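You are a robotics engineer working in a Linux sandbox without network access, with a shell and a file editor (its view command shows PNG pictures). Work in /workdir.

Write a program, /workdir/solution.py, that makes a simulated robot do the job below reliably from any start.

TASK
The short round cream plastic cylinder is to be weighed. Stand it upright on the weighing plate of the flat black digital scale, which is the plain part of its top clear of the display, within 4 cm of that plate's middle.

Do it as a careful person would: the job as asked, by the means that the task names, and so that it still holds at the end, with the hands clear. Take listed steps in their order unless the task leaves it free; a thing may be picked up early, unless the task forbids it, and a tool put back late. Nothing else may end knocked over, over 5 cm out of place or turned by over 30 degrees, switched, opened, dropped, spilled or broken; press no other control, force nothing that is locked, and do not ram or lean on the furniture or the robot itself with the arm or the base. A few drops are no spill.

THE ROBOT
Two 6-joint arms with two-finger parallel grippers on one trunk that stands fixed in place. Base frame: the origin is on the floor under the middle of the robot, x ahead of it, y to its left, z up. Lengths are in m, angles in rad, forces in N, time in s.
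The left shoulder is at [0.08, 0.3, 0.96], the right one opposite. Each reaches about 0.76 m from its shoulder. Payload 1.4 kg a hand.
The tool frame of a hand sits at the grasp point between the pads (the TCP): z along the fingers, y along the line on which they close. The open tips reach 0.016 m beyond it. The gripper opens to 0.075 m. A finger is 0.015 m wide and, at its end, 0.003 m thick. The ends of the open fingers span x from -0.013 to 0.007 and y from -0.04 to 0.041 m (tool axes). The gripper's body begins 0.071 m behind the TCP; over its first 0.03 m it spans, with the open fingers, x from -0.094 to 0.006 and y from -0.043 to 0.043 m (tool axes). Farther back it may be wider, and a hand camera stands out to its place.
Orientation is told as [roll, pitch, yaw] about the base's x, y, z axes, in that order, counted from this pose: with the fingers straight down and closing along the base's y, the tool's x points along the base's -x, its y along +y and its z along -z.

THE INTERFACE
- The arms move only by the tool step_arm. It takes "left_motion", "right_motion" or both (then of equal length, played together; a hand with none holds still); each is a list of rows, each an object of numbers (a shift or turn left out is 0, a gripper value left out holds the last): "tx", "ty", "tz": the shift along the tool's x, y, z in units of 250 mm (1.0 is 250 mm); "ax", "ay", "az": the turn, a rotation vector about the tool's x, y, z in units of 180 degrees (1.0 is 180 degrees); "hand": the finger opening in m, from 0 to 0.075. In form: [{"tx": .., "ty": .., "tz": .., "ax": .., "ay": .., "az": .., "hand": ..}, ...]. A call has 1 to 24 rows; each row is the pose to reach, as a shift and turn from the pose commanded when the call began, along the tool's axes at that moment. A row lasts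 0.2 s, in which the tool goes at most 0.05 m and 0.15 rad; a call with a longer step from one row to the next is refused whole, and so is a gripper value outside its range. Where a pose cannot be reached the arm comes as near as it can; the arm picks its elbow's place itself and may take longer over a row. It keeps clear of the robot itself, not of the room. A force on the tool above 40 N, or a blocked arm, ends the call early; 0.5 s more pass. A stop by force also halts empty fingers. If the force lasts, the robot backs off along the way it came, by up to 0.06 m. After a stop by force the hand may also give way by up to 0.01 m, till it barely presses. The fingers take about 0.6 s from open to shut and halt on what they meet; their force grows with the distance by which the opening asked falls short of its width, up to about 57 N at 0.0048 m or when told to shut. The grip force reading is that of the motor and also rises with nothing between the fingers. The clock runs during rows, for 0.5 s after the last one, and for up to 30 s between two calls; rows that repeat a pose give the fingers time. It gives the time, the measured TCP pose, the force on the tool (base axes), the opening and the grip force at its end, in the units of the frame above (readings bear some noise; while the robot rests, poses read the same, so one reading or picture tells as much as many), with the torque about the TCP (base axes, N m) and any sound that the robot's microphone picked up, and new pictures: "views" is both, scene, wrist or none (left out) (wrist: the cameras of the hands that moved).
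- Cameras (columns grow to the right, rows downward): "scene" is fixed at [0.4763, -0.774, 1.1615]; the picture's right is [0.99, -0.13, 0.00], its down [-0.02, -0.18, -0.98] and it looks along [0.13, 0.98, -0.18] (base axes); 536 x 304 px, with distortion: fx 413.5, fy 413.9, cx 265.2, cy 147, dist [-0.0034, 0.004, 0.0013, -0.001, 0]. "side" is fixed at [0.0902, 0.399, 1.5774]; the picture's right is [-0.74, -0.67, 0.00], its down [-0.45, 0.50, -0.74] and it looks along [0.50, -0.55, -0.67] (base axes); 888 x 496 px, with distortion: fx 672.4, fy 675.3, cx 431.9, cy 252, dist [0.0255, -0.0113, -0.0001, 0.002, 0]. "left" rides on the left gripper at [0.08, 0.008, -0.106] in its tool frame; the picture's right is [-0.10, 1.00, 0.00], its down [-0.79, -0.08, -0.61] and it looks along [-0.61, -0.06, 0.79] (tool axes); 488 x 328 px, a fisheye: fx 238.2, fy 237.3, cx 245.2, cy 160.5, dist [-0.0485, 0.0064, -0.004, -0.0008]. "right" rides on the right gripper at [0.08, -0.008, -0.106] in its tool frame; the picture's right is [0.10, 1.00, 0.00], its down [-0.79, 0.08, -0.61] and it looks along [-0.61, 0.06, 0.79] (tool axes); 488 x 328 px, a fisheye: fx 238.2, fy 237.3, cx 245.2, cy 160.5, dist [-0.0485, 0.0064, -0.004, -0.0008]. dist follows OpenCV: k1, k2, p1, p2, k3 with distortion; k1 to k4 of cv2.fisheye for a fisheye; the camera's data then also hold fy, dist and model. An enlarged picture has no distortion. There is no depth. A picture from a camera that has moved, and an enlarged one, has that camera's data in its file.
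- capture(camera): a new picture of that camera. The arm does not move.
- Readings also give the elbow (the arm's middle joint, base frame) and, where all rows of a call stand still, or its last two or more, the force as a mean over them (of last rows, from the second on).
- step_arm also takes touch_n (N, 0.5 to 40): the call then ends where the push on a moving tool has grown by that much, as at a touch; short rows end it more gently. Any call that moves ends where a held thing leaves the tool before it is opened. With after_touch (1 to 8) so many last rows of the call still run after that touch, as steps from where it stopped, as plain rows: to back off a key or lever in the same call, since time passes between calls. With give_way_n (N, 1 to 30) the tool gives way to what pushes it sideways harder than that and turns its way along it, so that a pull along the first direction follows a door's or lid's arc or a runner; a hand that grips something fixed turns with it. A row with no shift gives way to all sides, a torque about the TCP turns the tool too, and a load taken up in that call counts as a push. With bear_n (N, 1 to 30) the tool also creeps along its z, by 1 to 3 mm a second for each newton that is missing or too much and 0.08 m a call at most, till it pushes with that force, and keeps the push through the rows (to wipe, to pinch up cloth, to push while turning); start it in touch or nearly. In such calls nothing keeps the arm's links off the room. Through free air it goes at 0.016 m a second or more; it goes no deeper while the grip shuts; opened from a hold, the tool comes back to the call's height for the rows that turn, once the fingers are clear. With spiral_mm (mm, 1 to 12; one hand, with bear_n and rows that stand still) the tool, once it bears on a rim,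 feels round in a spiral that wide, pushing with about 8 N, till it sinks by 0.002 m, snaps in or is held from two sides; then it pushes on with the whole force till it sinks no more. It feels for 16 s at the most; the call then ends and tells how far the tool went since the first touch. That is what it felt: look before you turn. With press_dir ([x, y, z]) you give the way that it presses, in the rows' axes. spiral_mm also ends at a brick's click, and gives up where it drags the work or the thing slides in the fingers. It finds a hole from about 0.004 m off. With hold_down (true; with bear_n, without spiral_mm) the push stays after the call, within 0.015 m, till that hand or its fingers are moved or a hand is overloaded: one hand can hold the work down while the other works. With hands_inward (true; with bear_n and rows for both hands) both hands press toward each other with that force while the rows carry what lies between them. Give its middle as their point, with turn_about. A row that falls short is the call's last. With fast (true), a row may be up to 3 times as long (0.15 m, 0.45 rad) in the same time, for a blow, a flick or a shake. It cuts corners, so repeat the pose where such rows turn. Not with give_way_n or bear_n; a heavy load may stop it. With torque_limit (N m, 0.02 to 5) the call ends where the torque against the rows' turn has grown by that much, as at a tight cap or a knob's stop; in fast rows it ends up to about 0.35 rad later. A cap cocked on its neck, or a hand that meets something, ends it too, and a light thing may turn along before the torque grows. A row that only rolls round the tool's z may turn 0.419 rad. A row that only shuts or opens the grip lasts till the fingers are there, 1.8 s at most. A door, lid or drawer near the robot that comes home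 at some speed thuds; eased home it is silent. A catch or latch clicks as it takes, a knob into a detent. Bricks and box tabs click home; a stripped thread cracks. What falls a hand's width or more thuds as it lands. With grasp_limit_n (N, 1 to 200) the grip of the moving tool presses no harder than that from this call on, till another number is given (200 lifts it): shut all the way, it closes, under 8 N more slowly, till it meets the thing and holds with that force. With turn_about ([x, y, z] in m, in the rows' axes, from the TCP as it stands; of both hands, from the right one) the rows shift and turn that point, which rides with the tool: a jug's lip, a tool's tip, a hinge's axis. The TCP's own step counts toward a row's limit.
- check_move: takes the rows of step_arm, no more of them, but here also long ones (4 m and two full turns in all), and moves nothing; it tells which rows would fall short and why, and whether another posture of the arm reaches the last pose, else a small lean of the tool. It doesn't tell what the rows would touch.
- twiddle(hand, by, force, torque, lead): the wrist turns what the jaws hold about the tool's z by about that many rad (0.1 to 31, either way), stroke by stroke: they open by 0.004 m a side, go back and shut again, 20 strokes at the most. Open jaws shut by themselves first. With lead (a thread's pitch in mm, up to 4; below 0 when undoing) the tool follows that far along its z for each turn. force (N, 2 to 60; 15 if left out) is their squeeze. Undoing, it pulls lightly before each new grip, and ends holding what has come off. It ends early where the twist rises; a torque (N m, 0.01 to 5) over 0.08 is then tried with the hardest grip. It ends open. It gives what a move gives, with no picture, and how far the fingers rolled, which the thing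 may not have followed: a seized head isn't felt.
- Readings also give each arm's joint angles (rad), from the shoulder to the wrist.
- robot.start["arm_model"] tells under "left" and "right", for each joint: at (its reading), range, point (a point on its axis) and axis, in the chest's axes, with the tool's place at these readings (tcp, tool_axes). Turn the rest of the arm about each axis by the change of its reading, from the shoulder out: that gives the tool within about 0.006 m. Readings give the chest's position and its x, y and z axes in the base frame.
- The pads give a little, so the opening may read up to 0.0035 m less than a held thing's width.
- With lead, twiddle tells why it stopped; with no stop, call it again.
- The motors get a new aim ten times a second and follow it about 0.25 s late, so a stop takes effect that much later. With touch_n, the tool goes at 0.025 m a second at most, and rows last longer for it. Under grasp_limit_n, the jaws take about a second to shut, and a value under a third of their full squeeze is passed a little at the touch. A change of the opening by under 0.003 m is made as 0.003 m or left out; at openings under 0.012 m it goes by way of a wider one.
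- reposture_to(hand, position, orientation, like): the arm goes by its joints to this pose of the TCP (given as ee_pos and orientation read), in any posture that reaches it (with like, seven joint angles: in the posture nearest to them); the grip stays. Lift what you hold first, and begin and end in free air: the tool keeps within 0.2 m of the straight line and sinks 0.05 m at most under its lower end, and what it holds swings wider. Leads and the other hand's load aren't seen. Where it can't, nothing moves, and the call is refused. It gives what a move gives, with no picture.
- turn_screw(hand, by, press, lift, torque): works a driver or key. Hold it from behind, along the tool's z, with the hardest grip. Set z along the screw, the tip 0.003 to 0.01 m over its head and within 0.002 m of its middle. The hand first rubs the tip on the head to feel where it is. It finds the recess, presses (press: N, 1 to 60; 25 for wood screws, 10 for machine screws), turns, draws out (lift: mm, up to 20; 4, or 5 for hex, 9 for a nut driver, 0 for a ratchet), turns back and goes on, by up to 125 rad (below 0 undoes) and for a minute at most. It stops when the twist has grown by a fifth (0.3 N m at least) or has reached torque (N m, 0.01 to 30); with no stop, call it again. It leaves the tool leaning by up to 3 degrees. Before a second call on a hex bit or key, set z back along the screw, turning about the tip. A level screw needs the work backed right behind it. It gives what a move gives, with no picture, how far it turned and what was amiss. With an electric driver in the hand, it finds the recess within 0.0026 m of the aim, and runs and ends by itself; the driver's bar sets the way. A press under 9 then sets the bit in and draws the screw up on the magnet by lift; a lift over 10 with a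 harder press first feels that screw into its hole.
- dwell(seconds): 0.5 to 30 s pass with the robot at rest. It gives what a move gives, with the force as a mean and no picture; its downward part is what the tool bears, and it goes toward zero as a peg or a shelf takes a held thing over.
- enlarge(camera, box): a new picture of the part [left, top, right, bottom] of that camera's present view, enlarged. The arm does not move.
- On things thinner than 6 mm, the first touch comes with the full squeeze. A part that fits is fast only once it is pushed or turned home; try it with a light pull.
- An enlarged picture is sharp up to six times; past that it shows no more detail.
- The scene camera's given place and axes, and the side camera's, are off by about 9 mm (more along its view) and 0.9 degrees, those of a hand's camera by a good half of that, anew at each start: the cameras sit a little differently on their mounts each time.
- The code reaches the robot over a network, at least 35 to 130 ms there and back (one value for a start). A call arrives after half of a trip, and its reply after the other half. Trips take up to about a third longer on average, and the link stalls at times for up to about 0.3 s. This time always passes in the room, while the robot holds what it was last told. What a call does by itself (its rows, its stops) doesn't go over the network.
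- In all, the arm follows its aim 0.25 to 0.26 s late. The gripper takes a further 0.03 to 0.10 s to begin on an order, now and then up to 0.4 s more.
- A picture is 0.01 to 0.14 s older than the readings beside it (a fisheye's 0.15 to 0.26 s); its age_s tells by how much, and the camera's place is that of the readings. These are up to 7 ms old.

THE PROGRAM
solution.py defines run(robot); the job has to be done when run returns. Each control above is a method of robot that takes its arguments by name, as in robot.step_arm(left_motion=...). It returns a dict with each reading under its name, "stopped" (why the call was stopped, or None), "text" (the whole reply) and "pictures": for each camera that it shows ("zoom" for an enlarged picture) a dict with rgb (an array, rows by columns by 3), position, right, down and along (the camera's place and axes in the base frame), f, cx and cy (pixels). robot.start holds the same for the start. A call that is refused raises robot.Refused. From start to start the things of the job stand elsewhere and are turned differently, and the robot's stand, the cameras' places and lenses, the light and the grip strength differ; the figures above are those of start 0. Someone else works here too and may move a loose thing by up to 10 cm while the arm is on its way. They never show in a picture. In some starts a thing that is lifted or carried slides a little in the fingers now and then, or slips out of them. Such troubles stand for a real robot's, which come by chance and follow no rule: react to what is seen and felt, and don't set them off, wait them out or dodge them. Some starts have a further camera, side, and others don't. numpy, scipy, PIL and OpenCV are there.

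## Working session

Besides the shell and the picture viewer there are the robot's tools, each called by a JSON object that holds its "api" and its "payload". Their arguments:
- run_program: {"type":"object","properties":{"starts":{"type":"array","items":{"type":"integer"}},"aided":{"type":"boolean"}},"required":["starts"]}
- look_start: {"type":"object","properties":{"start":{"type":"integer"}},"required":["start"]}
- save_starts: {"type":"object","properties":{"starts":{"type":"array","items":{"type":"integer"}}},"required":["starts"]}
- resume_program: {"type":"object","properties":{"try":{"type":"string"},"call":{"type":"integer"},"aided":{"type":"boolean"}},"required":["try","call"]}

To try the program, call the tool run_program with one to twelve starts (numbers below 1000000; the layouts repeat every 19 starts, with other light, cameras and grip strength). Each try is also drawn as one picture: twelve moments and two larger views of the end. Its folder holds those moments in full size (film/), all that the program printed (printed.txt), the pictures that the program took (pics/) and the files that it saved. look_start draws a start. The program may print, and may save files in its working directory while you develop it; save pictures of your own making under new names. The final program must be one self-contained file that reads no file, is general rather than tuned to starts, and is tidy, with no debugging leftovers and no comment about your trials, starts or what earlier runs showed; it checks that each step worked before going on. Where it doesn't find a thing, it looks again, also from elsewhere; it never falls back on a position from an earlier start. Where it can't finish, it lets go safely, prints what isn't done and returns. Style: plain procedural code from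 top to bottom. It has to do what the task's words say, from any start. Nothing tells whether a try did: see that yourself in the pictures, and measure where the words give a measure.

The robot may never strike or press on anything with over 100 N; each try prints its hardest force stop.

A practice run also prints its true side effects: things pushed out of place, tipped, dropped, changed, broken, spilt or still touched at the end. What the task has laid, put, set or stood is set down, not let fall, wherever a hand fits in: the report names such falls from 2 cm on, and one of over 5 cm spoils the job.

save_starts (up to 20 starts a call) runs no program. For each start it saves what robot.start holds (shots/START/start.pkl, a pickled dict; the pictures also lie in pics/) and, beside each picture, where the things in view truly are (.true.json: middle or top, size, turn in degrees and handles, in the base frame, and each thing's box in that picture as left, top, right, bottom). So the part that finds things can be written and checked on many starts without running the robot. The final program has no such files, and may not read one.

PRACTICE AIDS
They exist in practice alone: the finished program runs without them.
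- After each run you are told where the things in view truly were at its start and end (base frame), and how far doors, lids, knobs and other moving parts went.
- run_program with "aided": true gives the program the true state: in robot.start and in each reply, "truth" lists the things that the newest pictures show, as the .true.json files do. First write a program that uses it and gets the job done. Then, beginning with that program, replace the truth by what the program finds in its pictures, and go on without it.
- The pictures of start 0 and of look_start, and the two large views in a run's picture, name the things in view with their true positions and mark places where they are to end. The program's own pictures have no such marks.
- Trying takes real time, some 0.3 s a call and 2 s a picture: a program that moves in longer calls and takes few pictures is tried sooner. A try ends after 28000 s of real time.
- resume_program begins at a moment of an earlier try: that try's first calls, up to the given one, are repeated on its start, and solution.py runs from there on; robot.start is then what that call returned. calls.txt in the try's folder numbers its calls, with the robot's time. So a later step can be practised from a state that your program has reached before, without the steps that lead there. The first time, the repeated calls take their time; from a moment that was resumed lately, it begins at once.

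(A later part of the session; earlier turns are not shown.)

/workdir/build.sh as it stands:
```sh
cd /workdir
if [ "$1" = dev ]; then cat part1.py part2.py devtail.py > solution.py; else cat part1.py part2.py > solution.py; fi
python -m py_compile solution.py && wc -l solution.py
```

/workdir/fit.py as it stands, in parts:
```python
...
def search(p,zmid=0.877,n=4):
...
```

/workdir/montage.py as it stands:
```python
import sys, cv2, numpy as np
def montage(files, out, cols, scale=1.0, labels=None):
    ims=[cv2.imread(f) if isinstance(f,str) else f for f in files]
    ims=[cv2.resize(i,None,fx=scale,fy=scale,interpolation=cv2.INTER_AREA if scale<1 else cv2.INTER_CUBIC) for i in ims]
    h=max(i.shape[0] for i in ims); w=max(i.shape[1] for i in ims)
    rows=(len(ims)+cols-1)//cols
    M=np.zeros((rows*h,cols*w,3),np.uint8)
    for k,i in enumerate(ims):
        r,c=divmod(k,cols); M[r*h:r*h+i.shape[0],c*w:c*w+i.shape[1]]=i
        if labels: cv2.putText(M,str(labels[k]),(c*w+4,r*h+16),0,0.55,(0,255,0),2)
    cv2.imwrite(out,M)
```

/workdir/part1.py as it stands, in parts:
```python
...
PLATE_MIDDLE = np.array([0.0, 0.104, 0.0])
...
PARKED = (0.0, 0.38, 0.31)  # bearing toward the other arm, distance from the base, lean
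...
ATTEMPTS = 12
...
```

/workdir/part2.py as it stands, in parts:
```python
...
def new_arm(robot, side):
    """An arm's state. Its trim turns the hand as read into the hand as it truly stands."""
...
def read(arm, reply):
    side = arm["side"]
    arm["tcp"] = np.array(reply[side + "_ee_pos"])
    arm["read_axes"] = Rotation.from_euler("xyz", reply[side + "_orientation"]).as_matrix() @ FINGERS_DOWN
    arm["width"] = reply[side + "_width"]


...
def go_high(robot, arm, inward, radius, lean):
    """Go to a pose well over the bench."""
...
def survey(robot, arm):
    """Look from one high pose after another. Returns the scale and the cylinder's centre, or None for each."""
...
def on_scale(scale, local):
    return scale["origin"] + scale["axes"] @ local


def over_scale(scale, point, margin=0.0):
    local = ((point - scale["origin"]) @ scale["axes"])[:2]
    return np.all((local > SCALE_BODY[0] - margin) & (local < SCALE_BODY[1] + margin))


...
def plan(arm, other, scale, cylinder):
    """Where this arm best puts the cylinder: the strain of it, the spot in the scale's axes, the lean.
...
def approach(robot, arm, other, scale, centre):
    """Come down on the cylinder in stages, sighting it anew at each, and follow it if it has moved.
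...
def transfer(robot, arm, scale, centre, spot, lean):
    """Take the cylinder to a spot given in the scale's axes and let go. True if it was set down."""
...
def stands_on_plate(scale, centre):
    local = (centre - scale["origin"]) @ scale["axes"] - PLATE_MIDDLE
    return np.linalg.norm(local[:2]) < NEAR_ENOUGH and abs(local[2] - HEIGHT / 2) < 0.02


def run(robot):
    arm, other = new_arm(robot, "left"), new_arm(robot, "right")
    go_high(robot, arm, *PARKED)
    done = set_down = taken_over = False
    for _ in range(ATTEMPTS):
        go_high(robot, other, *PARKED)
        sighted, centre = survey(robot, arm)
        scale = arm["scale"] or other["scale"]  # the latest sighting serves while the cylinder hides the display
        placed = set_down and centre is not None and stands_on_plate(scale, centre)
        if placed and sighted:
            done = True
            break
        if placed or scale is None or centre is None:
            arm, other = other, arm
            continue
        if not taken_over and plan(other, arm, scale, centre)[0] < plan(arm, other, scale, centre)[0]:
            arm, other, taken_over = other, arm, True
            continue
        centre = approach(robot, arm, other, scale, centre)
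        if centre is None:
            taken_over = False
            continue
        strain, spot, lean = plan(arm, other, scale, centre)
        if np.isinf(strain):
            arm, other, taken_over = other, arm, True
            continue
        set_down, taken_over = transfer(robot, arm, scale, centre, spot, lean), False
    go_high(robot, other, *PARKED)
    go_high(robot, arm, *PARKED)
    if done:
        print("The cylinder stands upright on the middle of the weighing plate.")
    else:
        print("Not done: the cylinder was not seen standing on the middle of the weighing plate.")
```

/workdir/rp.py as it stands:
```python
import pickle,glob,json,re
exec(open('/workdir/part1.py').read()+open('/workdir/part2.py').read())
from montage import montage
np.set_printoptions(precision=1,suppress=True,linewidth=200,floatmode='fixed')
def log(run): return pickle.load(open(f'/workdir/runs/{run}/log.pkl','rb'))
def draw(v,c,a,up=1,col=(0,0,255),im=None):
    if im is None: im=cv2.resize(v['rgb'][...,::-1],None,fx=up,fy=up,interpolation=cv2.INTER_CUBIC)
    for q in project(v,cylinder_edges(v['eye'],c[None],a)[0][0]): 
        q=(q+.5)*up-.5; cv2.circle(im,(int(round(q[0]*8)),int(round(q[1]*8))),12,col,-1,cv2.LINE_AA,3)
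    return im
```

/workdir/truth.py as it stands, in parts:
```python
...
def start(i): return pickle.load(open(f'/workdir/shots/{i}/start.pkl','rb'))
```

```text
truly, at the start (base frame, m): nylon drift middle [0.523, -0.135, 0.878], turned -128.0 degrees; kitchen scale pan top [0.62, 0.068, 0.878], turned 0.0 degrees; pedal spanner middle [0.55, 0.256, 0.868], turned 3.0 degrees; 8 mm spanner middle [0.528, -0.4, 0.863], turned 90.0 degrees; 28 mm ball bearing middle [0.56, -0.27, 0.863], turned 0.0 degrees; adjustable spanner middle [0.545, 0.38, 0.773], turned 95.0 degrees; whip chain middle [0.551, -0.455, 0.864], turned to -0.0 degrees (shut -80.0, open 80.0); g clamp middle [0.6, 0.4, 0.873], turned 80.0 degrees; bit tray middle [0.583, -0.335, 0.77], turned 0.0 degrees; whip chain middle [0.55, -0.485, 0.864], turned to 0.0 degrees (shut -80.0, open 80.0); whip chain middle [0.609, -0.466, 0.864], turned to 0.0 degrees (shut -80.0, open 80.0); whip chain middle [0.578, -0.501, 0.864], turned to -0.0 degrees (shut -80.0, open 80.0); whip chain middle [0.607, -0.49, 0.864], turned to -0.0 degrees (shut -80.0, open 80.0); bit tray middle [0.583, -0.115, 0.77], turned 0.0 degrees; small tub middle [0.6, 0.115, 0.772], turned 0.0 degrees; derailleur middle [0.581, 0.553, 0.881], turned 170.0 degrees
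truly, at the end (base frame, m): nylon drift middle [0.63, 0.068, 0.895], turned -106.0 degrees; kitchen scale pan top [0.62, 0.068, 0.878], turned 0.0 degrees; pedal spanner middle [0.55, 0.256, 0.868], turned 3.0 degrees; 28 mm ball bearing middle [0.56, -0.27, 0.863], turned 0.0 degrees; 8 mm spanner middle [0.528, -0.4, 0.863], turned 90.0 degrees; g clamp middle [0.6, 0.4, 0.873], turned 80.0 degrees; whip chain middle [0.551, -0.455, 0.864], turned to -0.0 degrees (shut -80.0, open 80.0); whip chain middle [0.55, -0.485, 0.864], turned to 0.0 degrees (shut -80.0, open 80.0); whip chain middle [0.609, -0.466, 0.864], turned to 0.0 degrees (shut -80.0, open 80.0); whip chain middle [0.578, -0.501, 0.864], turned to -0.0 degrees (shut -80.0, open 80.0); whip chain middle [0.607, -0.49, 0.864], turned to -0.0 degrees (shut -80.0, open 80.0); bit tray middle [0.583, -0.335, 0.77], turned 0.0 degrees; tape measure middle [0.73, 0.27, 0.893], turned 30.0 degrees; derailleur middle [0.581, 0.553, 0.881], turned 170.0 degrees; kitchen scale middle [0.62, 0.05, 0.869], turned 0.0 degrees; pedal middle [0.699, 0.464, 0.868], turned -20.0 degrees
truly, parts that move: whip chain turns from -80 (shut) to 80 (open) degrees: -0 at the start, -0 to -0 on the way, -0 at the end; whip chain turns from -80 (shut) to 80 (open) degrees: 0 at the start, 0 to 0 on the way, 0 at the end; whip chain turns from -80 (shut) to 80 (open) degrees: 0 at the start, 0 to 0 on the way, 0 at the end; whip chain turns from -80 (shut) to 80 (open) degrees: -0 at the start, -0 to -0 on the way, -0 at the end; whip chain turns from -80 (shut) to 80 (open) degrees: -0 at the start, -0 to -0 on the way, -0 at the end; upper jockey wheel turns from 0 (shut) to 360 (open) degrees: -0.1 at the start, -0.1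 to -0.1 on the way, -0.1 at the end; kitchen scale tare button slides from 0 (shut) to 2 (open) mm: -0 at the start, -0 to -0 on the way, -0 at the end; brake pad box lid turns from 0 (shut) to 150 (open) degrees: -0 at the start, -0 to -0 on the way, -0 at the end
The cylinder stands upright on the middle of the weighing plate.

start 108: the program ran to its end; ended at 76 s after 63 calls; force stops 0; side effects: none; picture: runs/010_start108/film.png
truly, at the start (base frame, m): nylon drift middle [0.518, -0.068, 0.878], turned 4.0 degrees; kitchen scale pan top [0.62, 0.118, 0.878], turned 0.0 degrees; pedal spanner middle [0.55, 0.305, 0.868], turned 2.0 degrees; 8 mm spanner middle [0.528, -0.35, 0.863], turned 90.0 degrees; 28 mm ball bearing middle [0.56, -0.22, 0.863], turned 0.0 degrees; whip chain middle [0.551, -0.405, 0.864], turned to -0.0 degrees (shut -80.0, open 80.0); socket middle [0.56, -0.335, 0.773], turned 0.0 degrees; whip chain middle [0.55, -0.435, 0.864], turned to 0.0 degrees (shut -80.0, open 80.0); bit tray middle [0.583, -0.285, 0.77], turned 0.0 degrees; adjustable spanner middle [0.545, 0.43, 0.773], turned 95.0 degrees; whip chain middle [0.578, -0.451, 0.864], turned to -0.0 degrees (shut -80.0, open 80.0); whip chain middle [0.609, -0.416, 0.864], turned to 0.0 degrees (shut -80.0, open 80.0); g clamp middle [0.6, 0.45, 0.873], turned 80.0 degrees; whip chain middle [0.607, -0.44, 0.864], turned to -0.0 degrees (shut -80.0, open 80.0); small tub middle [0.6, 0.165, 0.772], turned 0.0 degrees; kitchen scale middle [0.62, 0.1, 0.869], turned 0.0 degrees
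truly, at the end (base frame, m): nylon drift middle [0.63, 0.112, 0.895], turned 44.0 degrees; kitchen scale pan top [0.62, 0.118, 0.878], turned 0.0 degrees; pedal spanner middle [0.55, 0.305, 0.868], turned 2.0 degrees; 8 mm spanner middle [0.528, -0.35, 0.863], turned 90.0 degrees; 28 mm ball bearing middle [0.56, -0.22, 0.863], turned 0.0 degrees; whip chain middle [0.551, -0.405, 0.864], turned to -0.0 degrees (shut -80.0, open 80.0); whip chain middle [0.55, -0.435, 0.864], turned to 0.0 degrees (shut -80.0, open 80.0); whip chain middle [0.578, -0.451, 0.864], turned to -0.0 degrees (shut -80.0, open 80.0); whip chain middle [0.609, -0.416, 0.864], turned to 0.0 degrees (shut -80.0, open 80.0); g clamp middle [0.6, 0.45, 0.873], turned 80.0 degrees; whip chain middle [0.607, -0.44, 0.864], turned to -0.0 degrees (shut -80.0, open 80.0); kitchen scale middle [0.62, 0.1, 0.869], turned 0.0 degrees; bit tray middle [0.583, -0.285, 0.77], turned 0.0 degrees; adjustable spanner middle [0.545, 0.43, 0.773], turned 95.0 degrees; tape measure middle [0.73, 0.32, 0.893], turned 30.0 degrees; pliers middle [0.648, -0.482, 0.868], turned -175.0 degrees
truly, parts that move: whip chain turns from -80 (shut) to 80 (open) degrees: -0 at the start, -0 to -0 on the way, -0 at the end; whip chain turns from -80 (shut) to 80 (open) degrees: 0 at the start, 0 to 0 on the way, 0 at the end; whip chain turns from -80 (shut) to 80 (open) degrees: -0 at the start, -0 to -0 on the way, -0 at the end; whip chain turns from -80 (shut) to 80 (open) degrees: 0 at the start, 0 to 0 on the way, 0 at the end; whip chain turns from -80 (shut) to 80 (open) degrees: -0 at the start, -0 to -0 on the way, -0 at the end; kitchen scale tare button slides from 0 (shut) to 2 (open) mm: -0 at the start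, -0 to -0 on the way, -0 at the end
The cylinder stands upright on the middle of the weighing plate.

start 109: the program ran to its end; ended at 142 s after 110 calls; force stops 0; side effects: none; picture: runs/010_start109/film.png
truly, at the start (base frame, m): nylon drift middle [0.568, -0.18, 0.878], turned 56.0 degrees; kitchen scale pan top [0.67, 0.068, 0.878], turned 0.0 degrees; pedal spanner middle [0.6, 0.255, 0.868], turned 2.0 degrees; 8 mm spanner middle [0.578, -0.4, 0.863], turned 90.0 degrees; 28 mm ball bearing middle [0.61, -0.27, 0.863], turned 0.0 degrees; adjustable spanner middle [0.595, 0.38, 0.773], turned 95.0 degrees; socket middle [0.622, -0.335, 0.773], turned 30.0 degrees; socket middle [0.61, -0.385, 0.773], turned 0.0 degrees; whip chain middle [0.601, -0.455, 0.864], turned to -0.0 degrees (shut -80.0, open 80.0); socket middle [0.634, -0.285, 0.773], turned 60.0 degrees; bit tray middle [0.633, -0.335, 0.77], turned 0.0 degrees; socket middle [0.61, -0.175, 0.773], turned 0.0 degrees; g clamp middle [0.65, 0.4, 0.873], turned 80.0 degrees; whip chain middle [0.6, -0.485, 0.864], turned to 0.0 degrees (shut -80.0, open 80.0); socket middle [0.622, -0.125, 0.773], turned 30.0 degrees; whip chain middle [0.628, -0.501, 0.864], turned to -0.0 degrees (shut -80.0, open 80.0)
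truly, at the end (base frame, m): nylon drift middle [0.689, 0.065, 0.895], turned 81.0 degrees; kitchen scale pan top [0.67, 0.068, 0.878], turned 0.0 degrees; pedal spanner middle [0.6, 0.255, 0.868], turned 2.0 degrees; 8 mm spanner middle [0.578, -0.4, 0.863], turned 90.0 degrees; 28 mm ball bearing middle [0.61, -0.27, 0.863], turned 0.0 degrees; whip chain middle [0.601, -0.455, 0.864], turned to -0.0 degrees (shut -80.0, open 80.0); g clamp middle [0.65, 0.4, 0.873], turned 80.0 degrees; whip chain middle [0.6, -0.485, 0.864], turned to 0.0 degrees (shut -80.0, open 80.0); adjustable spanner middle [0.595, 0.38, 0.773], turned 95.0 degrees; whip chain middle [0.659, -0.466, 0.864], turned to 0.0 degrees (shut -80.0, open 80.0); whip chain middle [0.628, -0.501, 0.864], turned to -0.0 degrees (shut -80.0, open 80.0); whip chain middle [0.657, -0.49, 0.864], turned to -0.0 degrees (shut -80.0, open 80.0); bit tray middle [0.633, -0.335, 0.77], turned 0.0 degrees; derailleur middle [0.631, 0.553, 0.881], turned 170.0 degrees; tape measure middle [0.78, 0.27, 0.893], turned 30.0 degrees; kitchen scale middle [0.67, 0.05, 0.869], turned 0.0 degrees
truly, parts that move: whip chain turns from -80 (shut) to 80 (open) degrees: -0 at the start, -0 to -0 on the way, -0 at the end; whip chain turns from -80 (shut) to 80 (open) degrees: 0 at the start, 0 to 0 on the way, 0 at the end; whip chain turns from -80 (shut) to 80 (open) degrees: -0 at the start, -0 to -0 on the way, -0 at the end; whip chain turns from -80 (shut) to 80 (open) degrees: 0 at the start, 0 to 0 on the way, 0 at the end; whip chain turns from -80 (shut) to 80 (open) degrees: -0 at the start, -0 to -0 on the way, -0 at the end; kitchen scale tare button slides from 0 (shut) to 2 (open) mm: -0 at the start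, -0 to -0 on the way, -0 at the end; whip chain turns from -80 (shut) to 80 (open) degrees: -0 at the start, -0 to -0 on the way, -0 at the end; first middle tower top drawer slides from 0 (shut) to 300 (open) mm: 0 at the start, 0 to 0 on the way, 0 at the end
The cylinder stands upright on the middle of the weighing plate.

start 110: the program ran to its end; ended at 147 s after 117 calls; force stops 0; side effects: none; picture: runs/010_start110/film.png
truly, at the start (base frame, m): nylon drift middle [0.55, -0.2, 0.877], turned -137.0 degrees; kitchen scale pan top [0.62, 0.068, 0.878], turned 0.0 degrees; pedal spanner middle [0.55, 0.255, 0.868], turned 2.0 degrees; 8 mm spanner middle [0.528, -0.4, 0.863], turned 90.0 degrees; 28 mm ball bearing middle [0.56, -0.27, 0.863], turned 0.0 degrees; adjustable spanner middle [0.545, 0.38, 0.773], turned 95.0 degrees; bit tray middle [0.583, -0.335, 0.77], turned 0.0 degrees; g clamp middle [0.6, 0.4, 0.873], turned 80.0 degrees; whip chain middle [0.55, -0.485, 0.864], turned to 0.0 degrees (shut -80.0, open 80.0); whip chain middle [0.609, -0.466, 0.864], turned to 0.0 degrees (shut -80.0, open 80.0); whip chain middle [0.578, -0.501, 0.864], turned to -0.0 degrees (shut -80.0, open 80.0); whip chain middle [0.607, -0.49, 0.864], turned to -0.0 degrees (shut -80.0, open 80.0); bit tray middle [0.583, -0.115, 0.77], turned 0.0 degrees; small tub middle [0.6, 0.115, 0.772], turned 0.0 degrees; derailleur middle [0.581, 0.553, 0.881], turned 170.0 degrees; upper jockey wheel middle [0.544, 0.589, 0.866], turned to -0.1 degrees (shut 0.0, open 360.0)
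truly, at the end (base frame, m): nylon drift middle [0.626, 0.068, 0.895], turned -110.0 degrees; kitchen scale pan top [0.62, 0.068, 0.878], turned 0.0 degrees; pedal spanner middle [0.55, 0.255, 0.868], turned 2.0 degrees; 28 mm ball bearing middle [0.56, -0.27, 0.863], turned 0.0 degrees; 8 mm spanner middle [0.528, -0.4, 0.863], turned 90.0 degrees; g clamp middle [0.6, 0.4, 0.873], turned 80.0 degrees; whip chain middle [0.551, -0.455, 0.864], turned to -0.0 degrees (shut -80.0, open 80.0); whip chain middle [0.55, -0.485, 0.864], turned to 0.0 degrees (shut -80.0, open 80.0); whip chain middle [0.609, -0.466, 0.864], turned to 0.0 degrees (shut -80.0, open 80.0); whip chain middle [0.578, -0.501, 0.864], turned to -0.0 degrees (shut -80.0, open 80.0); whip chain middle [0.607, -0.49, 0.864], turned to -0.0 degrees (shut -80.0, open 80.0); tape measure middle [0.73, 0.27, 0.893], turned 30.0 degrees; derailleur middle [0.581, 0.553, 0.881], turned 170.0 degrees; chain whip middle [0.69, -0.425, 0.865], turned 2.0 degrees; kitchen scale middle [0.62, 0.05, 0.869], turned 0.0 degrees; pedal middle [0.699, 0.464, 0.868], turned -20.0 degrees
truly, parts that move: whip chain turns from -80 (shut) to 80 (open) degrees: 0 at the start, 0 to 0 on the way, 0 at the end; whip chain turns from -80 (shut) to 80 (open) degrees: 0 at the start, 0 to 0 on the way, 0 at the end; whip chain turns from -80 (shut) to 80 (open) degrees: -0 at the start, -0 to -0 on the way, -0 at the end; whip chain turns from -80 (shut) to 80 (open) degrees: -0 at the start, -0 to -0 on the way, -0 at the end; upper jockey wheel turns from 0 (shut) to 360 (open) degrees: -0.1 at the start, -0.1 to -0.1 on the way, -0.1 at the end; kitchen scale tare button slides from 0 (shut) to 2 (open) mm: -0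 at the start, -0 to -0 on the way, -0 at the end; whip chain turns from -80 (shut) to 80 (open) degrees: -0 at the start, -0 to -0 on the way, -0 at the end; derailleur cage turns from 0 (shut) to 100 (open) degrees: -0 at the start, -0 to -0 on the way, -0 at the end
The cylinder stands upright on the middle of the weighing plate.

start 111: the program ran to its end; ended at 64 s after 52 calls; force stops 0; side effects: none; picture: runs/010_start111/film.png
truly, at the start (base frame, m): nylon drift middle [0.566, -0.119, 0.878], turned 97.0 degrees; kitchen scale pan top [0.67, 0.068, 0.878], turned 0.0 degrees; pedal spanner middle [0.6, 0.255, 0.868], turned 2.0 degrees; 8 mm spanner middle [0.578, -0.4, 0.863], turned 90.0 degrees; 28 mm ball bearing middle [0.61, -0.27, 0.863], turned 0.0 degrees; adjustable spanner middle [0.595, 0.38, 0.773], turned 95.0 degrees; socket middle [0.622, -0.335, 0.773], turned 30.0 degrees; socket middle [0.61, -0.385, 0.773], turned 0.0 degrees; whip chain middle [0.601, -0.455, 0.864], turned to -0.0 degrees (shut -80.0, open 80.0); socket middle [0.634, -0.285, 0.773], turned 60.0 degrees; bit tray middle [0.633, -0.335, 0.77], turned 0.0 degrees; g clamp middle [0.65, 0.4, 0.873], turned 80.0 degrees; socket middle [0.61, -0.175, 0.773], turned 0.0 degrees; whip chain middle [0.628, -0.501, 0.864], turned to -0.0 degrees (shut -80.0, open 80.0); socket middle [0.622, -0.125, 0.773], turned 30.0 degrees; whip chain middle [0.659, -0.466, 0.864], turned to 0.0 degrees (shut -80.0, open 80.0)
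truly, at the end (base frame, m): nylon drift middle [0.676, 0.069, 0.895], turned 117.0 degrees; kitchen scale pan top [0.67, 0.068, 0.878], turned 0.0 degrees; pedal spanner middle [0.6, 0.255, 0.868], turned 2.0 degrees; 8 mm spanner middle [0.578, -0.4, 0.863], turned 90.0 degrees; 28 mm ball bearing middle [0.61, -0.27, 0.863], turned 0.0 degrees; whip chain middle [0.601, -0.455, 0.864], turned to -0.0 degrees (shut -80.0, open 80.0); g clamp middle [0.65, 0.4, 0.873], turned 80.0 degrees; whip chain middle [0.6, -0.485, 0.864], turned to 0.0 degrees (shut -80.0, open 80.0); adjustable spanner middle [0.595, 0.38, 0.773], turned 95.0 degrees; whip chain middle [0.659, -0.466, 0.864], turned to 0.0 degrees (shut -80.0, open 80.0); whip chain middle [0.628, -0.501, 0.864], turned to -0.0 degrees (shut -80.0, open 80.0); whip chain middle [0.657, -0.49, 0.864], turned to -0.0 degrees (shut -80.0, open 80.0); bit tray middle [0.633, -0.335, 0.77], turned 0.0 degrees; derailleur middle [0.631, 0.553, 0.881], turned 170.0 degrees; tape measure middle [0.78, 0.27, 0.893], turned 30.0 degrees; upper jockey wheel middle [0.594, 0.589, 0.866], turned to -0.1 degrees (shut 0.0, open 360.0)
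truly, parts that move: whip chain turns from -80 (shut) to 80 (open) degrees: -0 at the start, -0 to -0 on the way, -0 at the end; whip chain turns from -80 (shut) to 80 (open) degrees: -0 at the start, -0 to -0 on the way, -0 at the end; whip chain turns from -80 (shut) to 80 (open) degrees: 0 at the start, 0 to 0 on the way, 0 at the end; whip chain turns from -80 (shut) to 80 (open) degrees: -0 at the start, -0 to -0 on the way, -0 at the end; kitchen scale tare button slides from 0 (shut) to 2 (open) mm: -0 at the start, -0 to -0 on the way, -0 at the end; whip chain turns from -80 (shut) to 80 (open) degrees: 0 at the start, 0 to 0 on the way, 0 at the end; brake pad box lid turns from 0 (shut) to 150 (open) degrees: -0 at the start, -0 to -0 on the way, -0 at the end; upper jockey wheel turns from 0 (shut) to 360 (open) degrees: -0.1 at the start, -0.1 to -0.1 on the way, -0.1 at the end
The cylinder stands upright on the middle of the weighing plate.
```

```bash
cd /workdir; cat > t21.py <<'E'
import glob,re,sys,numpy as np
for f in sorted(glob.glob('runs/%s_*/dev.txt'%sys.argv[1])):
    L=open(f).read().split('\n'); out=[]
    z=lambda l:[float(x) for x in re.search(r'\[(.*?)\]',l).group(1).split()]
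    for i,l in enumerate(L):
        if l.startswith('lower'):
            out.append('%s z%.0f sink%.1f dz%.0f'%(l.split()[1][0],z(l)[2],z(L[i-1])[2]-z(L[i+1])[2],z(L[i-2])[2]-float(l.split()[3])))
    n=sum(l.startswith('find_cyl') and 'None' in l for l in L); m=sum(l.startswith('find_scale') and 'None' in l for l in L)
    print(f.split('/')[1][9:],'|'.join(out),'nocyl',n,'noscale',m,[l[:14] for l in L if 'False' in l])
E
python t21.py 010; grep -v "^ " runs/010_start108/dev.txt | grep -v "^carry True\|^plan" | cut -c1-150;  grep -v "^ " runs/010_start109/dev.txt | grep -v "^carry True\|^plan" | cut -c1-150 | tail -7
```

```text
100 T z896 sink4.1 dz-1 nocyl 0 noscale 0 []
101 T z896 sink3.0 dz-1 nocyl 0 noscale 0 []
102 T z896 sink5.6 dz3|T z895 sink0.9 dz1 nocyl 0 noscale 3 []
103 T z896 sink7.5 dz-5 nocyl 0 noscale 0 []
104 T z896 sink1.2 dz-1 nocyl 0 noscale 0 []
105 T z895 sink1.6 dz2|T z896 sink3.0 dz0 nocyl 0 noscale 3 []
106 T z896 sink1.9 dz-2 nocyl 0 noscale 0 []
107 T z896 sink1.9 dz-4 nocyl 0 noscale 0 []
108 T z896 sink0.7 dz-2 nocyl 0 noscale 0 []
109 T z895 sink2.6 dz1|T z897 sink14.4 dz12 nocyl 0 noscale 3 []
110 T z895 sink0.1 dz1|T z896 sink0.2 dz0 nocyl 3 noscale 7 []
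111 T z895 sink1.4 dz-2 nocyl 0 noscale 0 []
find_scale left [622.5 113.9 865.0] yaw -2 trim [0.0 0.0 0.0] cam [ 2.3  2.2 -9.0] true [620.0 118.0 878.0]
find_cylinder left [1.62 1.01 0.85 z1.61] [521.4 -67.1 870.5] ax [ 2.0 -1.6] rel [ -22.1 -123.4  195.2] true [518.0 -68.0 878.0]
find_cylinder left [1.65 z1.65] [523.4 -67.4 874.2] ax [ 2.2 -1.0] rel [ 14.9  -3.7 114.7] true [518.0 -68.0 878.0]
find_cylinder left [1.62 0.92 0.90 z1.68] [ 557.0 -132.7  876.9] ax [-3.0  0.6] rel [-21.0 -29.0 110.4] true [ 549.0 -130.0  877.0]
find_cylinder left [1.68 z1.66] [ 555.2 -131.6  874.7] ax [-0.0 -0.3] rel [ 27.6   2.0 103.0] true [ 549.0 -130.0  877.0]
find_cylinder left [1.50 z1.52] [ 556.0 -131.2  874.6] ax [0.0 0.2] rel [36.8  1.9 62.8] true [ 549.0 -130.0  877.0]
find_cylinder left [1.37 z1.19 f1.37 zf1.23] [ 556.1 -128.9  875.8] ax [0.1 0.0] rel [23.7  2.5 36.2] true [ 549.0 -130.0  877.0]
approach True trim [-0.9 -1.4  0.3] cam [ 1.9  2.2 -8.6]
pick_up True
find_scale left [631.1 118.9 873.0] yaw -2 trim [-0.9 -1.4  0.3] cam [ 1.9  2.2 -8.6] true [620.0 118.0 878.0]
lower True expected 903.0 true [630.0 112.0 896.0]
transfer True
find_scale left [626.5 114.8 869.8] yaw -2 trim [-0.9 -1.4  0.3] cam [ 1.9  2.2 -8.6] true [620.0 118.0 878.0]
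find_cylinder left [1.68 z1.72] [638.0 112.4 891.5] ax [ 0.2 -0.9] rel [-44.8  90.7 201.7] true [630.0 112.0 895.0]
approach True trim [-0.3 -2.9 -0.2] cam [ 3.0  3.4 -1.8]
pick_up True
find_scale left None trim [-0.3 -2.9 -0.2] cam [ 3.0  3.4 -1.8] true [670.0  68.0 878.0]
lower True expected 895.0 true [688.0  65.0 897.0]
transfer True
find_scale left [677.8  69.5 867.3] yaw -2 trim [-0.3 -2.9 -0.2] cam [ 3.0  3.4 -1.8] true [670.0  68.0 878.0]
find_cylinder left [1.62 z1.56] [695.0  70.3 887.7] ax [ 1.4 -1.1] rel [-114.3   78.0  226.9] true [689.0  65.0 895.0]
```

```bash
cd /workdir; tail -38 runs/010_start109/dev.txt | cut -c1-130 | head -33; grep -v "^ " runs/010_start110/dev.txt | grep "None" | cut -c1-110; cat > t22.py <<'E'
from rp import *
ims=[];lab=[]
for run in('010_start109','010_start110'):
  for name,n,arm,x,r in log(run):
    if (run[-1]=='9' and n>88 and name in('find_scale','held')) or (run[-1]=='0' and name=='find_cylinder' and r is None):
        ims.append(arm['picture']['rgb'][...,::-1].copy()); lab.append(f'{run[9:]} {n} {name} {arm["side"]}')
montage(ims,'v/a.png',3,1,lab)
E
python t22.py
```

```text
find_cylinder left [1.62 z1.62] [635.4  22.3 885.8] ax [-0.8  0.4] rel [36.5 -1.0 60.7] true [624.0  20.0 895.0]
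plan left strain 55 spot [  0.0 104.0   0.0] lean 55
   77 t101.2 l n3 d26.3 [624.0  29.2 931.2] [ -0.4 -52.2 -25.6] F [-6.5  3.2 -0.9] w75.2 g0   
find_cylinder left [1.62 z1.61] [634.3  22.5 885.8] ax [-0.1 -0.0] rel [30.5 -1.4 35.9] true [624.0  20.0 895.0]
approach True trim [-0.3 -2.9 -0.2] cam [ 3.0  3.4 -1.8]
plan left strain 55 spot [  0.0 104.0   0.0] lean 55
   81 t104.2 l n3 d25.1 [633.4  22.8 908.5] [  0.0 -51.8 -26.2] F [-5.9  2.8 -0.4] w75.2 g0   
   82 t105.4 l n3 d11.8 [637.6  20.2 903.4] [  0.0 -53.4 -26.1] F [-3.5  2.1  1.7] w75.2 g0   
   83 t106.6 l n3 d8.4 [634.9  21.9 897.8] [  0.0 -52.7 -26.2] F [1.7 0.2 1.8] w75.2 g0   
   84 t108.7 l n3 d0.0 [633.6  22.5 895.0] [  0.0 -52.3 -26.2] F [-2.9  1.6  1.0] w42.4 g55   
pick_up True
   85 t110.0 l n3 d24.0 [629.8  24.3 902.3] [  0.0 -50.2 -26.2] F [-6.5  3.5 -2.4] w42.4 g56   
   86 t111.7 l n3 d17.2 [633.4  23.4 911.7] [  0.0 -51.2 -26.1] F [ 0.7 -0.7 -2.0] w41.6 g55   
carry True
   87 t112.9 l n3 d34.4 [657.0  45.5 935.7] [  0.0 -54.2 -23.5] F [-6.5  2.8 -0.9] w41.6 g55   
   88 t114.1 l n3 d20.5 [658.0  46.9 914.4] [ -0.4 -52.0 -23.0] F [-6.7  2.6 -0.7] w41.6 g56   
   89 t115.3 l n3 d34.8 [681.0  74.1 919.2] [ -0.4 -52.2 -20.2] F [-9.2  3.2 -0.9] w41.6 g55   
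carry True
find_scale left None trim [-0.3 -2.9 -0.2] cam [ 3.0  3.4 -1.8] true [670.0  68.0 878.0]
   92 t117.9 l n3 d1.3 [680.7  73.2 919.3] [  0.0 -52.2 -20.5] F [-6.2  2.1 -0.8] w41.6 g55   
carry True
   93 t119.1 l n3 d12.0 [681.4  73.0 913.8] [ -0.1 -52.6 -20.5] F [ 0.0 -0.4  2.2] w41.6 g55   
   94 t120.3 l n3 d10.8 [683.4  72.6 907.6] [  0.1 -53.1 -20.4] F [ 1.2 -0.1  3.1] w41.6 g55   
   95 t121.5 l n3 d6.0 [686.9  71.4 907.5] [  0.1 -54.5 -20.4] F [ 0.8 -0.3  2.5] w41.6 g55   
   96 t122.8 l n3 d6.0 [689.9  70.6 907.4] [ -0.1 -55.7 -20.2] F [0.9 1.0 3.5] w41.6 g55   
   97 t124.0 l n3 d6.0 [693.1  69.6 907.4] [  0.0 -57.1 -20.3] F [ 4.0 -1.6  3.9] w41.6 g55   
   98 t125.2 l n3 d6.0 [694.6  68.7 907.1] [  0.0 -57.8 -20.3] F [ 2.8 -1.6  4.6] w41.6 g54   
   99 t126.4 l n3 d6.0 [696.5  68.2 906.9] [  0.0 -58.7 -20.5] F [-0.8  0.4  5.1] w41.6 g55   
  100 t127.6 l n3 d11.7 [695.0  68.5 907.4] [  0.0 -57.9 -20.4] F [-3.4  1.3  2.3] w41.6 g56   
lower True expected 895.0 true [688.0  65.0 897.0]
  103 t130.2 l n3 d0.0 [686.2  72.5 893.0] [ -0.1 -54.3 -20.4] F [-2.6  1.1  0.3] w74.4 g0   
  104 t132.0 l n6 d115.5 [645.1  87.3 969.4] [ -0.1 -50.8 -20.4] F [-0.3 -0.2 -2.3] w74.4 g0   
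  105 t133.2 l n3 d30.6 [ 644.1   87.1 1005.4] [ -0.4 -54.5 -19.9] F [ 2.5 -0.2 -0.4] w74.4 g0   
find_scale right None trim [0.0 0.0 0.0] cam [-11.2  -2.2  -0.4] true [620.0  68.0 878.0]
find_scale right None trim [-0.1 -1.0  0.2] cam [-11.2  -2.3   0.3] true [620.0  68.0 878.0]
find_scale left None trim [-0.4  1.3  0.2] cam [-3.7  3.0  1.4] true [620.0  68.0 878.0]
find_cylinder left [0.97 1.09 0.84] None true [569.0  16.0 895.0]
find_scale left None trim [-0.4  1.3  0.2] cam [-3.0  2.2  0.5] true [620.0  68.0 878.0]
find_scale left None trim [-0.4  1.3  0.2] cam [-3.0  2.2  0.5] true [620.0  68.0 878.0]
find_scale left None trim [-0.4  1.3  0.2] cam [-3.0  2.2  0.5] true [620.0  68.0 878.0]
find_cylinder left [1.28] None true [569.0  16.0 895.0]
find_scale left None trim [-0.4  1.3  0.2] cam [-3.0  2.2  0.5] true [620.0  68.0 878.0]
find_cylinder left [1.35 z1.32] None true [569.0  16.0 895.0]
```

View /workdir/v/a.png

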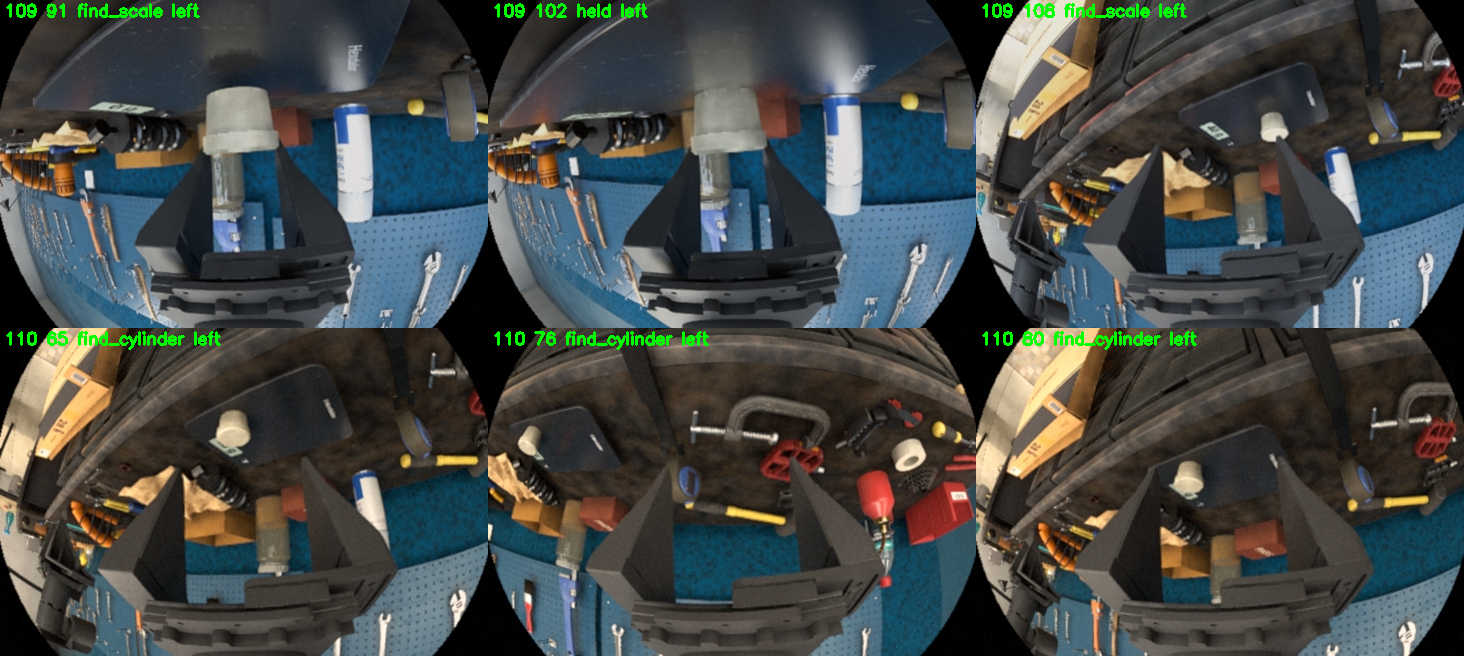

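```bash
cd /workdir; python - <<'E'
s=open('part2.py').read()
old=s[s.index('def run(robot):'):s.index('    go_high(robot, other, *PARKED)\n    go_high(robot, arm, *PARKED)\n    if done')]
new='''def run(robot):
    arm, other = new_arm(robot, "left"), new_arm(robot, "right")
    go_high(robot, arm, *PARKED)
    done = set_down = False
    handed = None  # where the other arm has just seen the cylinder, when it leaves the work to this one
    for _ in range(ATTEMPTS):
        go_high(robot, other, *PARKED)
        sighted, centre = survey(robot, arm)
        scale = arm["scale"] or other["scale"]  # the latest sighting serves while the cylinder hides the display
        placed = set_down and centre is not None and stands_on_plate(scale, centre)
        if placed and sighted:
            done = True
            break
        if centre is None:
            centre = handed
        if placed or scale is None or centre is None:
            arm, other = other, arm
            continue
        if handed is None and plan(other, arm, scale, centre)[0] < plan(arm, other, scale, centre)[0]:
            arm, other, handed = other, arm, centre
            continue
        centre, handed = approach(robot, arm, other, scale, centre), None
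        if centre is None:
            continue
        strain, spot, lean = plan(arm, other, scale, centre)
        if np.isinf(strain):
            arm, other, handed = other, arm, centre
            continue
        set_down = transfer(robot, arm, scale, centre, spot, lean)
'''
s=s.replace(old,new)
open('part2.py','w').write(s)
E
cat > t23.py <<'E'
from rp import *
class R: start=pickle.load(open('shots/17/start.pkl','rb'))
L,Rr=new_arm(R,'left'),new_arm(R,'right'); print(L['base'],Rr['base'],L['shoulder'])
for M in((.67,.168),(.68,.18),(.67,.118),(.68,.055),(.62,.168)):
    sc={'origin':np.r_[M,.878]-PLATE_MIDDLE,'axes':np.eye(3)}
    print('M',M)
    for x in(.51,.55,.59,.63,.67):
        row=[]
        for y in(-.28,-.22,-.16,-.10,-.04):
            c=np.array([x,y,.877]); a,b=plan(L,Rr,sc,c),plan(Rr,L,sc,c); p=min(a,b,key=lambda q:q[0]); s=on_scale(sc,p[1])
            row.append('  --------------' if np.isinf(p[0]) else '%s%s%2.0f(%.2f,%5.2f)'%('L' if p is a else 'R','m' if p[1] is PLATE_MIDDLE else 'c' if over_scale(sc,s) else 'b',np.degrees(p[2]),*s[:2]))
        print(' ',x,*row)
E
python t23.py
```

```text
[0.1 0.3 1.0] [ 0.1 -0.3  1.0] 0.020000000000000004
M (0.67, 0.168)
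  0.51 Rb37(0.60,-0.03) Rb32(0.57,-0.06) Lm47(0.67, 0.17) Lm44(0.67, 0.17) Lm44(0.67, 0.17)
  0.55 Rb41(0.62,-0.03) Rb40(0.61,-0.03) Lm54(0.67, 0.17) Lm44(0.67, 0.17) Lm44(0.67, 0.17)
  0.59 Rb44(0.63,-0.03) Rb44(0.63,-0.03) Rb42(0.62,-0.03) Lm52(0.67, 0.17) Lm44(0.67, 0.17)
  0.63   -------------- Rb49(0.65,-0.03) Rb48(0.65,-0.03) Rb46(0.64,-0.03) Lm52(0.67, 0.17)
  0.67   --------------   --------------   --------------   --------------   --------------
M (0.68, 0.18)
  0.51 Rb39(0.60,-0.03) Rb32(0.57,-0.08) Lm47(0.68, 0.18) Lm45(0.68, 0.18) Lm45(0.68, 0.18)
  0.55 Rb42(0.62,-0.03) Rb42(0.62,-0.02) Lm54(0.68, 0.18) Lm45(0.68, 0.18) Lm45(0.68, 0.18)
  0.59 Rb46(0.64,-0.03) Rb46(0.64,-0.02) Rb44(0.63,-0.02) Lm52(0.68, 0.18) Lm45(0.68, 0.18)
  0.63   -------------- Rb50(0.66,-0.02) Rb49(0.65,-0.02) Rb49(0.65,-0.02) Lm52(0.68, 0.18)
  0.67   --------------   --------------   --------------   --------------   --------------
M (0.67, 0.118)
  0.51 Rc54(0.62, 0.06) Rc54(0.62, 0.06) Lm47(0.67, 0.12) Lm47(0.67, 0.12) Lm47(0.67, 0.12)
  0.55 Rc54(0.62, 0.06) Rc54(0.62, 0.06) Lm54(0.67, 0.12) Lm47(0.67, 0.12) Lm47(0.67, 0.12)
  0.59 Rc54(0.62, 0.06) Rc54(0.62, 0.06) Rc54(0.62, 0.06) Lm52(0.67, 0.12) Lm47(0.67, 0.12)
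  0.63 Rc54(0.62, 0.06) Rc54(0.62, 0.06) Rc54(0.62, 0.06) Rc54(0.62, 0.06) Lm52(0.67, 0.12)
  0.67 Rc54(0.62, 0.06) Rc54(0.62, 0.06) Rc54(0.62, 0.06) Rc54(0.62, 0.06) Rc54(0.62, 0.06)
M (0.68, 0.055)
  0.51 Rc48(0.63,-0.00) Rc48(0.63,-0.00) Lm54(0.68, 0.06) Lm54(0.68, 0.06) Lm54(0.68, 0.06)
  0.55 Rc48(0.63,-0.00) Rc48(0.63,-0.00) Lm54(0.68, 0.06) Lm54(0.68, 0.06) Lm54(0.68, 0.06)
  0.59 Rc48(0.63,-0.00) Rc48(0.63,-0.00) Rc48(0.63,-0.00) Lm54(0.68, 0.06) Lm54(0.68, 0.06)
  0.63 Rc48(0.63,-0.00) Rc48(0.63,-0.00) Rc48(0.63,-0.00) Rc48(0.63,-0.00) Lm54(0.68, 0.06)
  0.67 Rc48(0.63,-0.00) Rc48(0.63,-0.00) Rc48(0.63,-0.00) Rc48(0.63,-0.00) Rc53(0.63,-0.00)
M (0.62, 0.168)
  0.51 Rc51(0.57, 0.11) Rc51(0.57, 0.11) Lm47(0.62, 0.17) Lm37(0.62, 0.17) Lm33(0.62, 0.17)
  0.55 Rc51(0.57, 0.11) Rc51(0.57, 0.11) Lm54(0.62, 0.17) Lm44(0.62, 0.17) Lm36(0.62, 0.17)
  0.59 Rc51(0.57, 0.11) Rc51(0.57, 0.11) Rc51(0.57, 0.11) Lm52(0.62, 0.17) Lm44(0.62, 0.17)
  0.63 Rc51(0.57, 0.11) Rc51(0.57, 0.11) Rc51(0.57, 0.11) Rc51(0.57, 0.11) Rc51(0.57, 0.11)
  0.67 Rc51(0.57, 0.11) Rc51(0.57, 0.11) Rc51(0.57, 0.11) Rc51(0.57, 0.11) Rc52(0.57, 0.11)
```

```bash
cd /workdir; sh build.sh dev
```

```text
799 solution.py
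```

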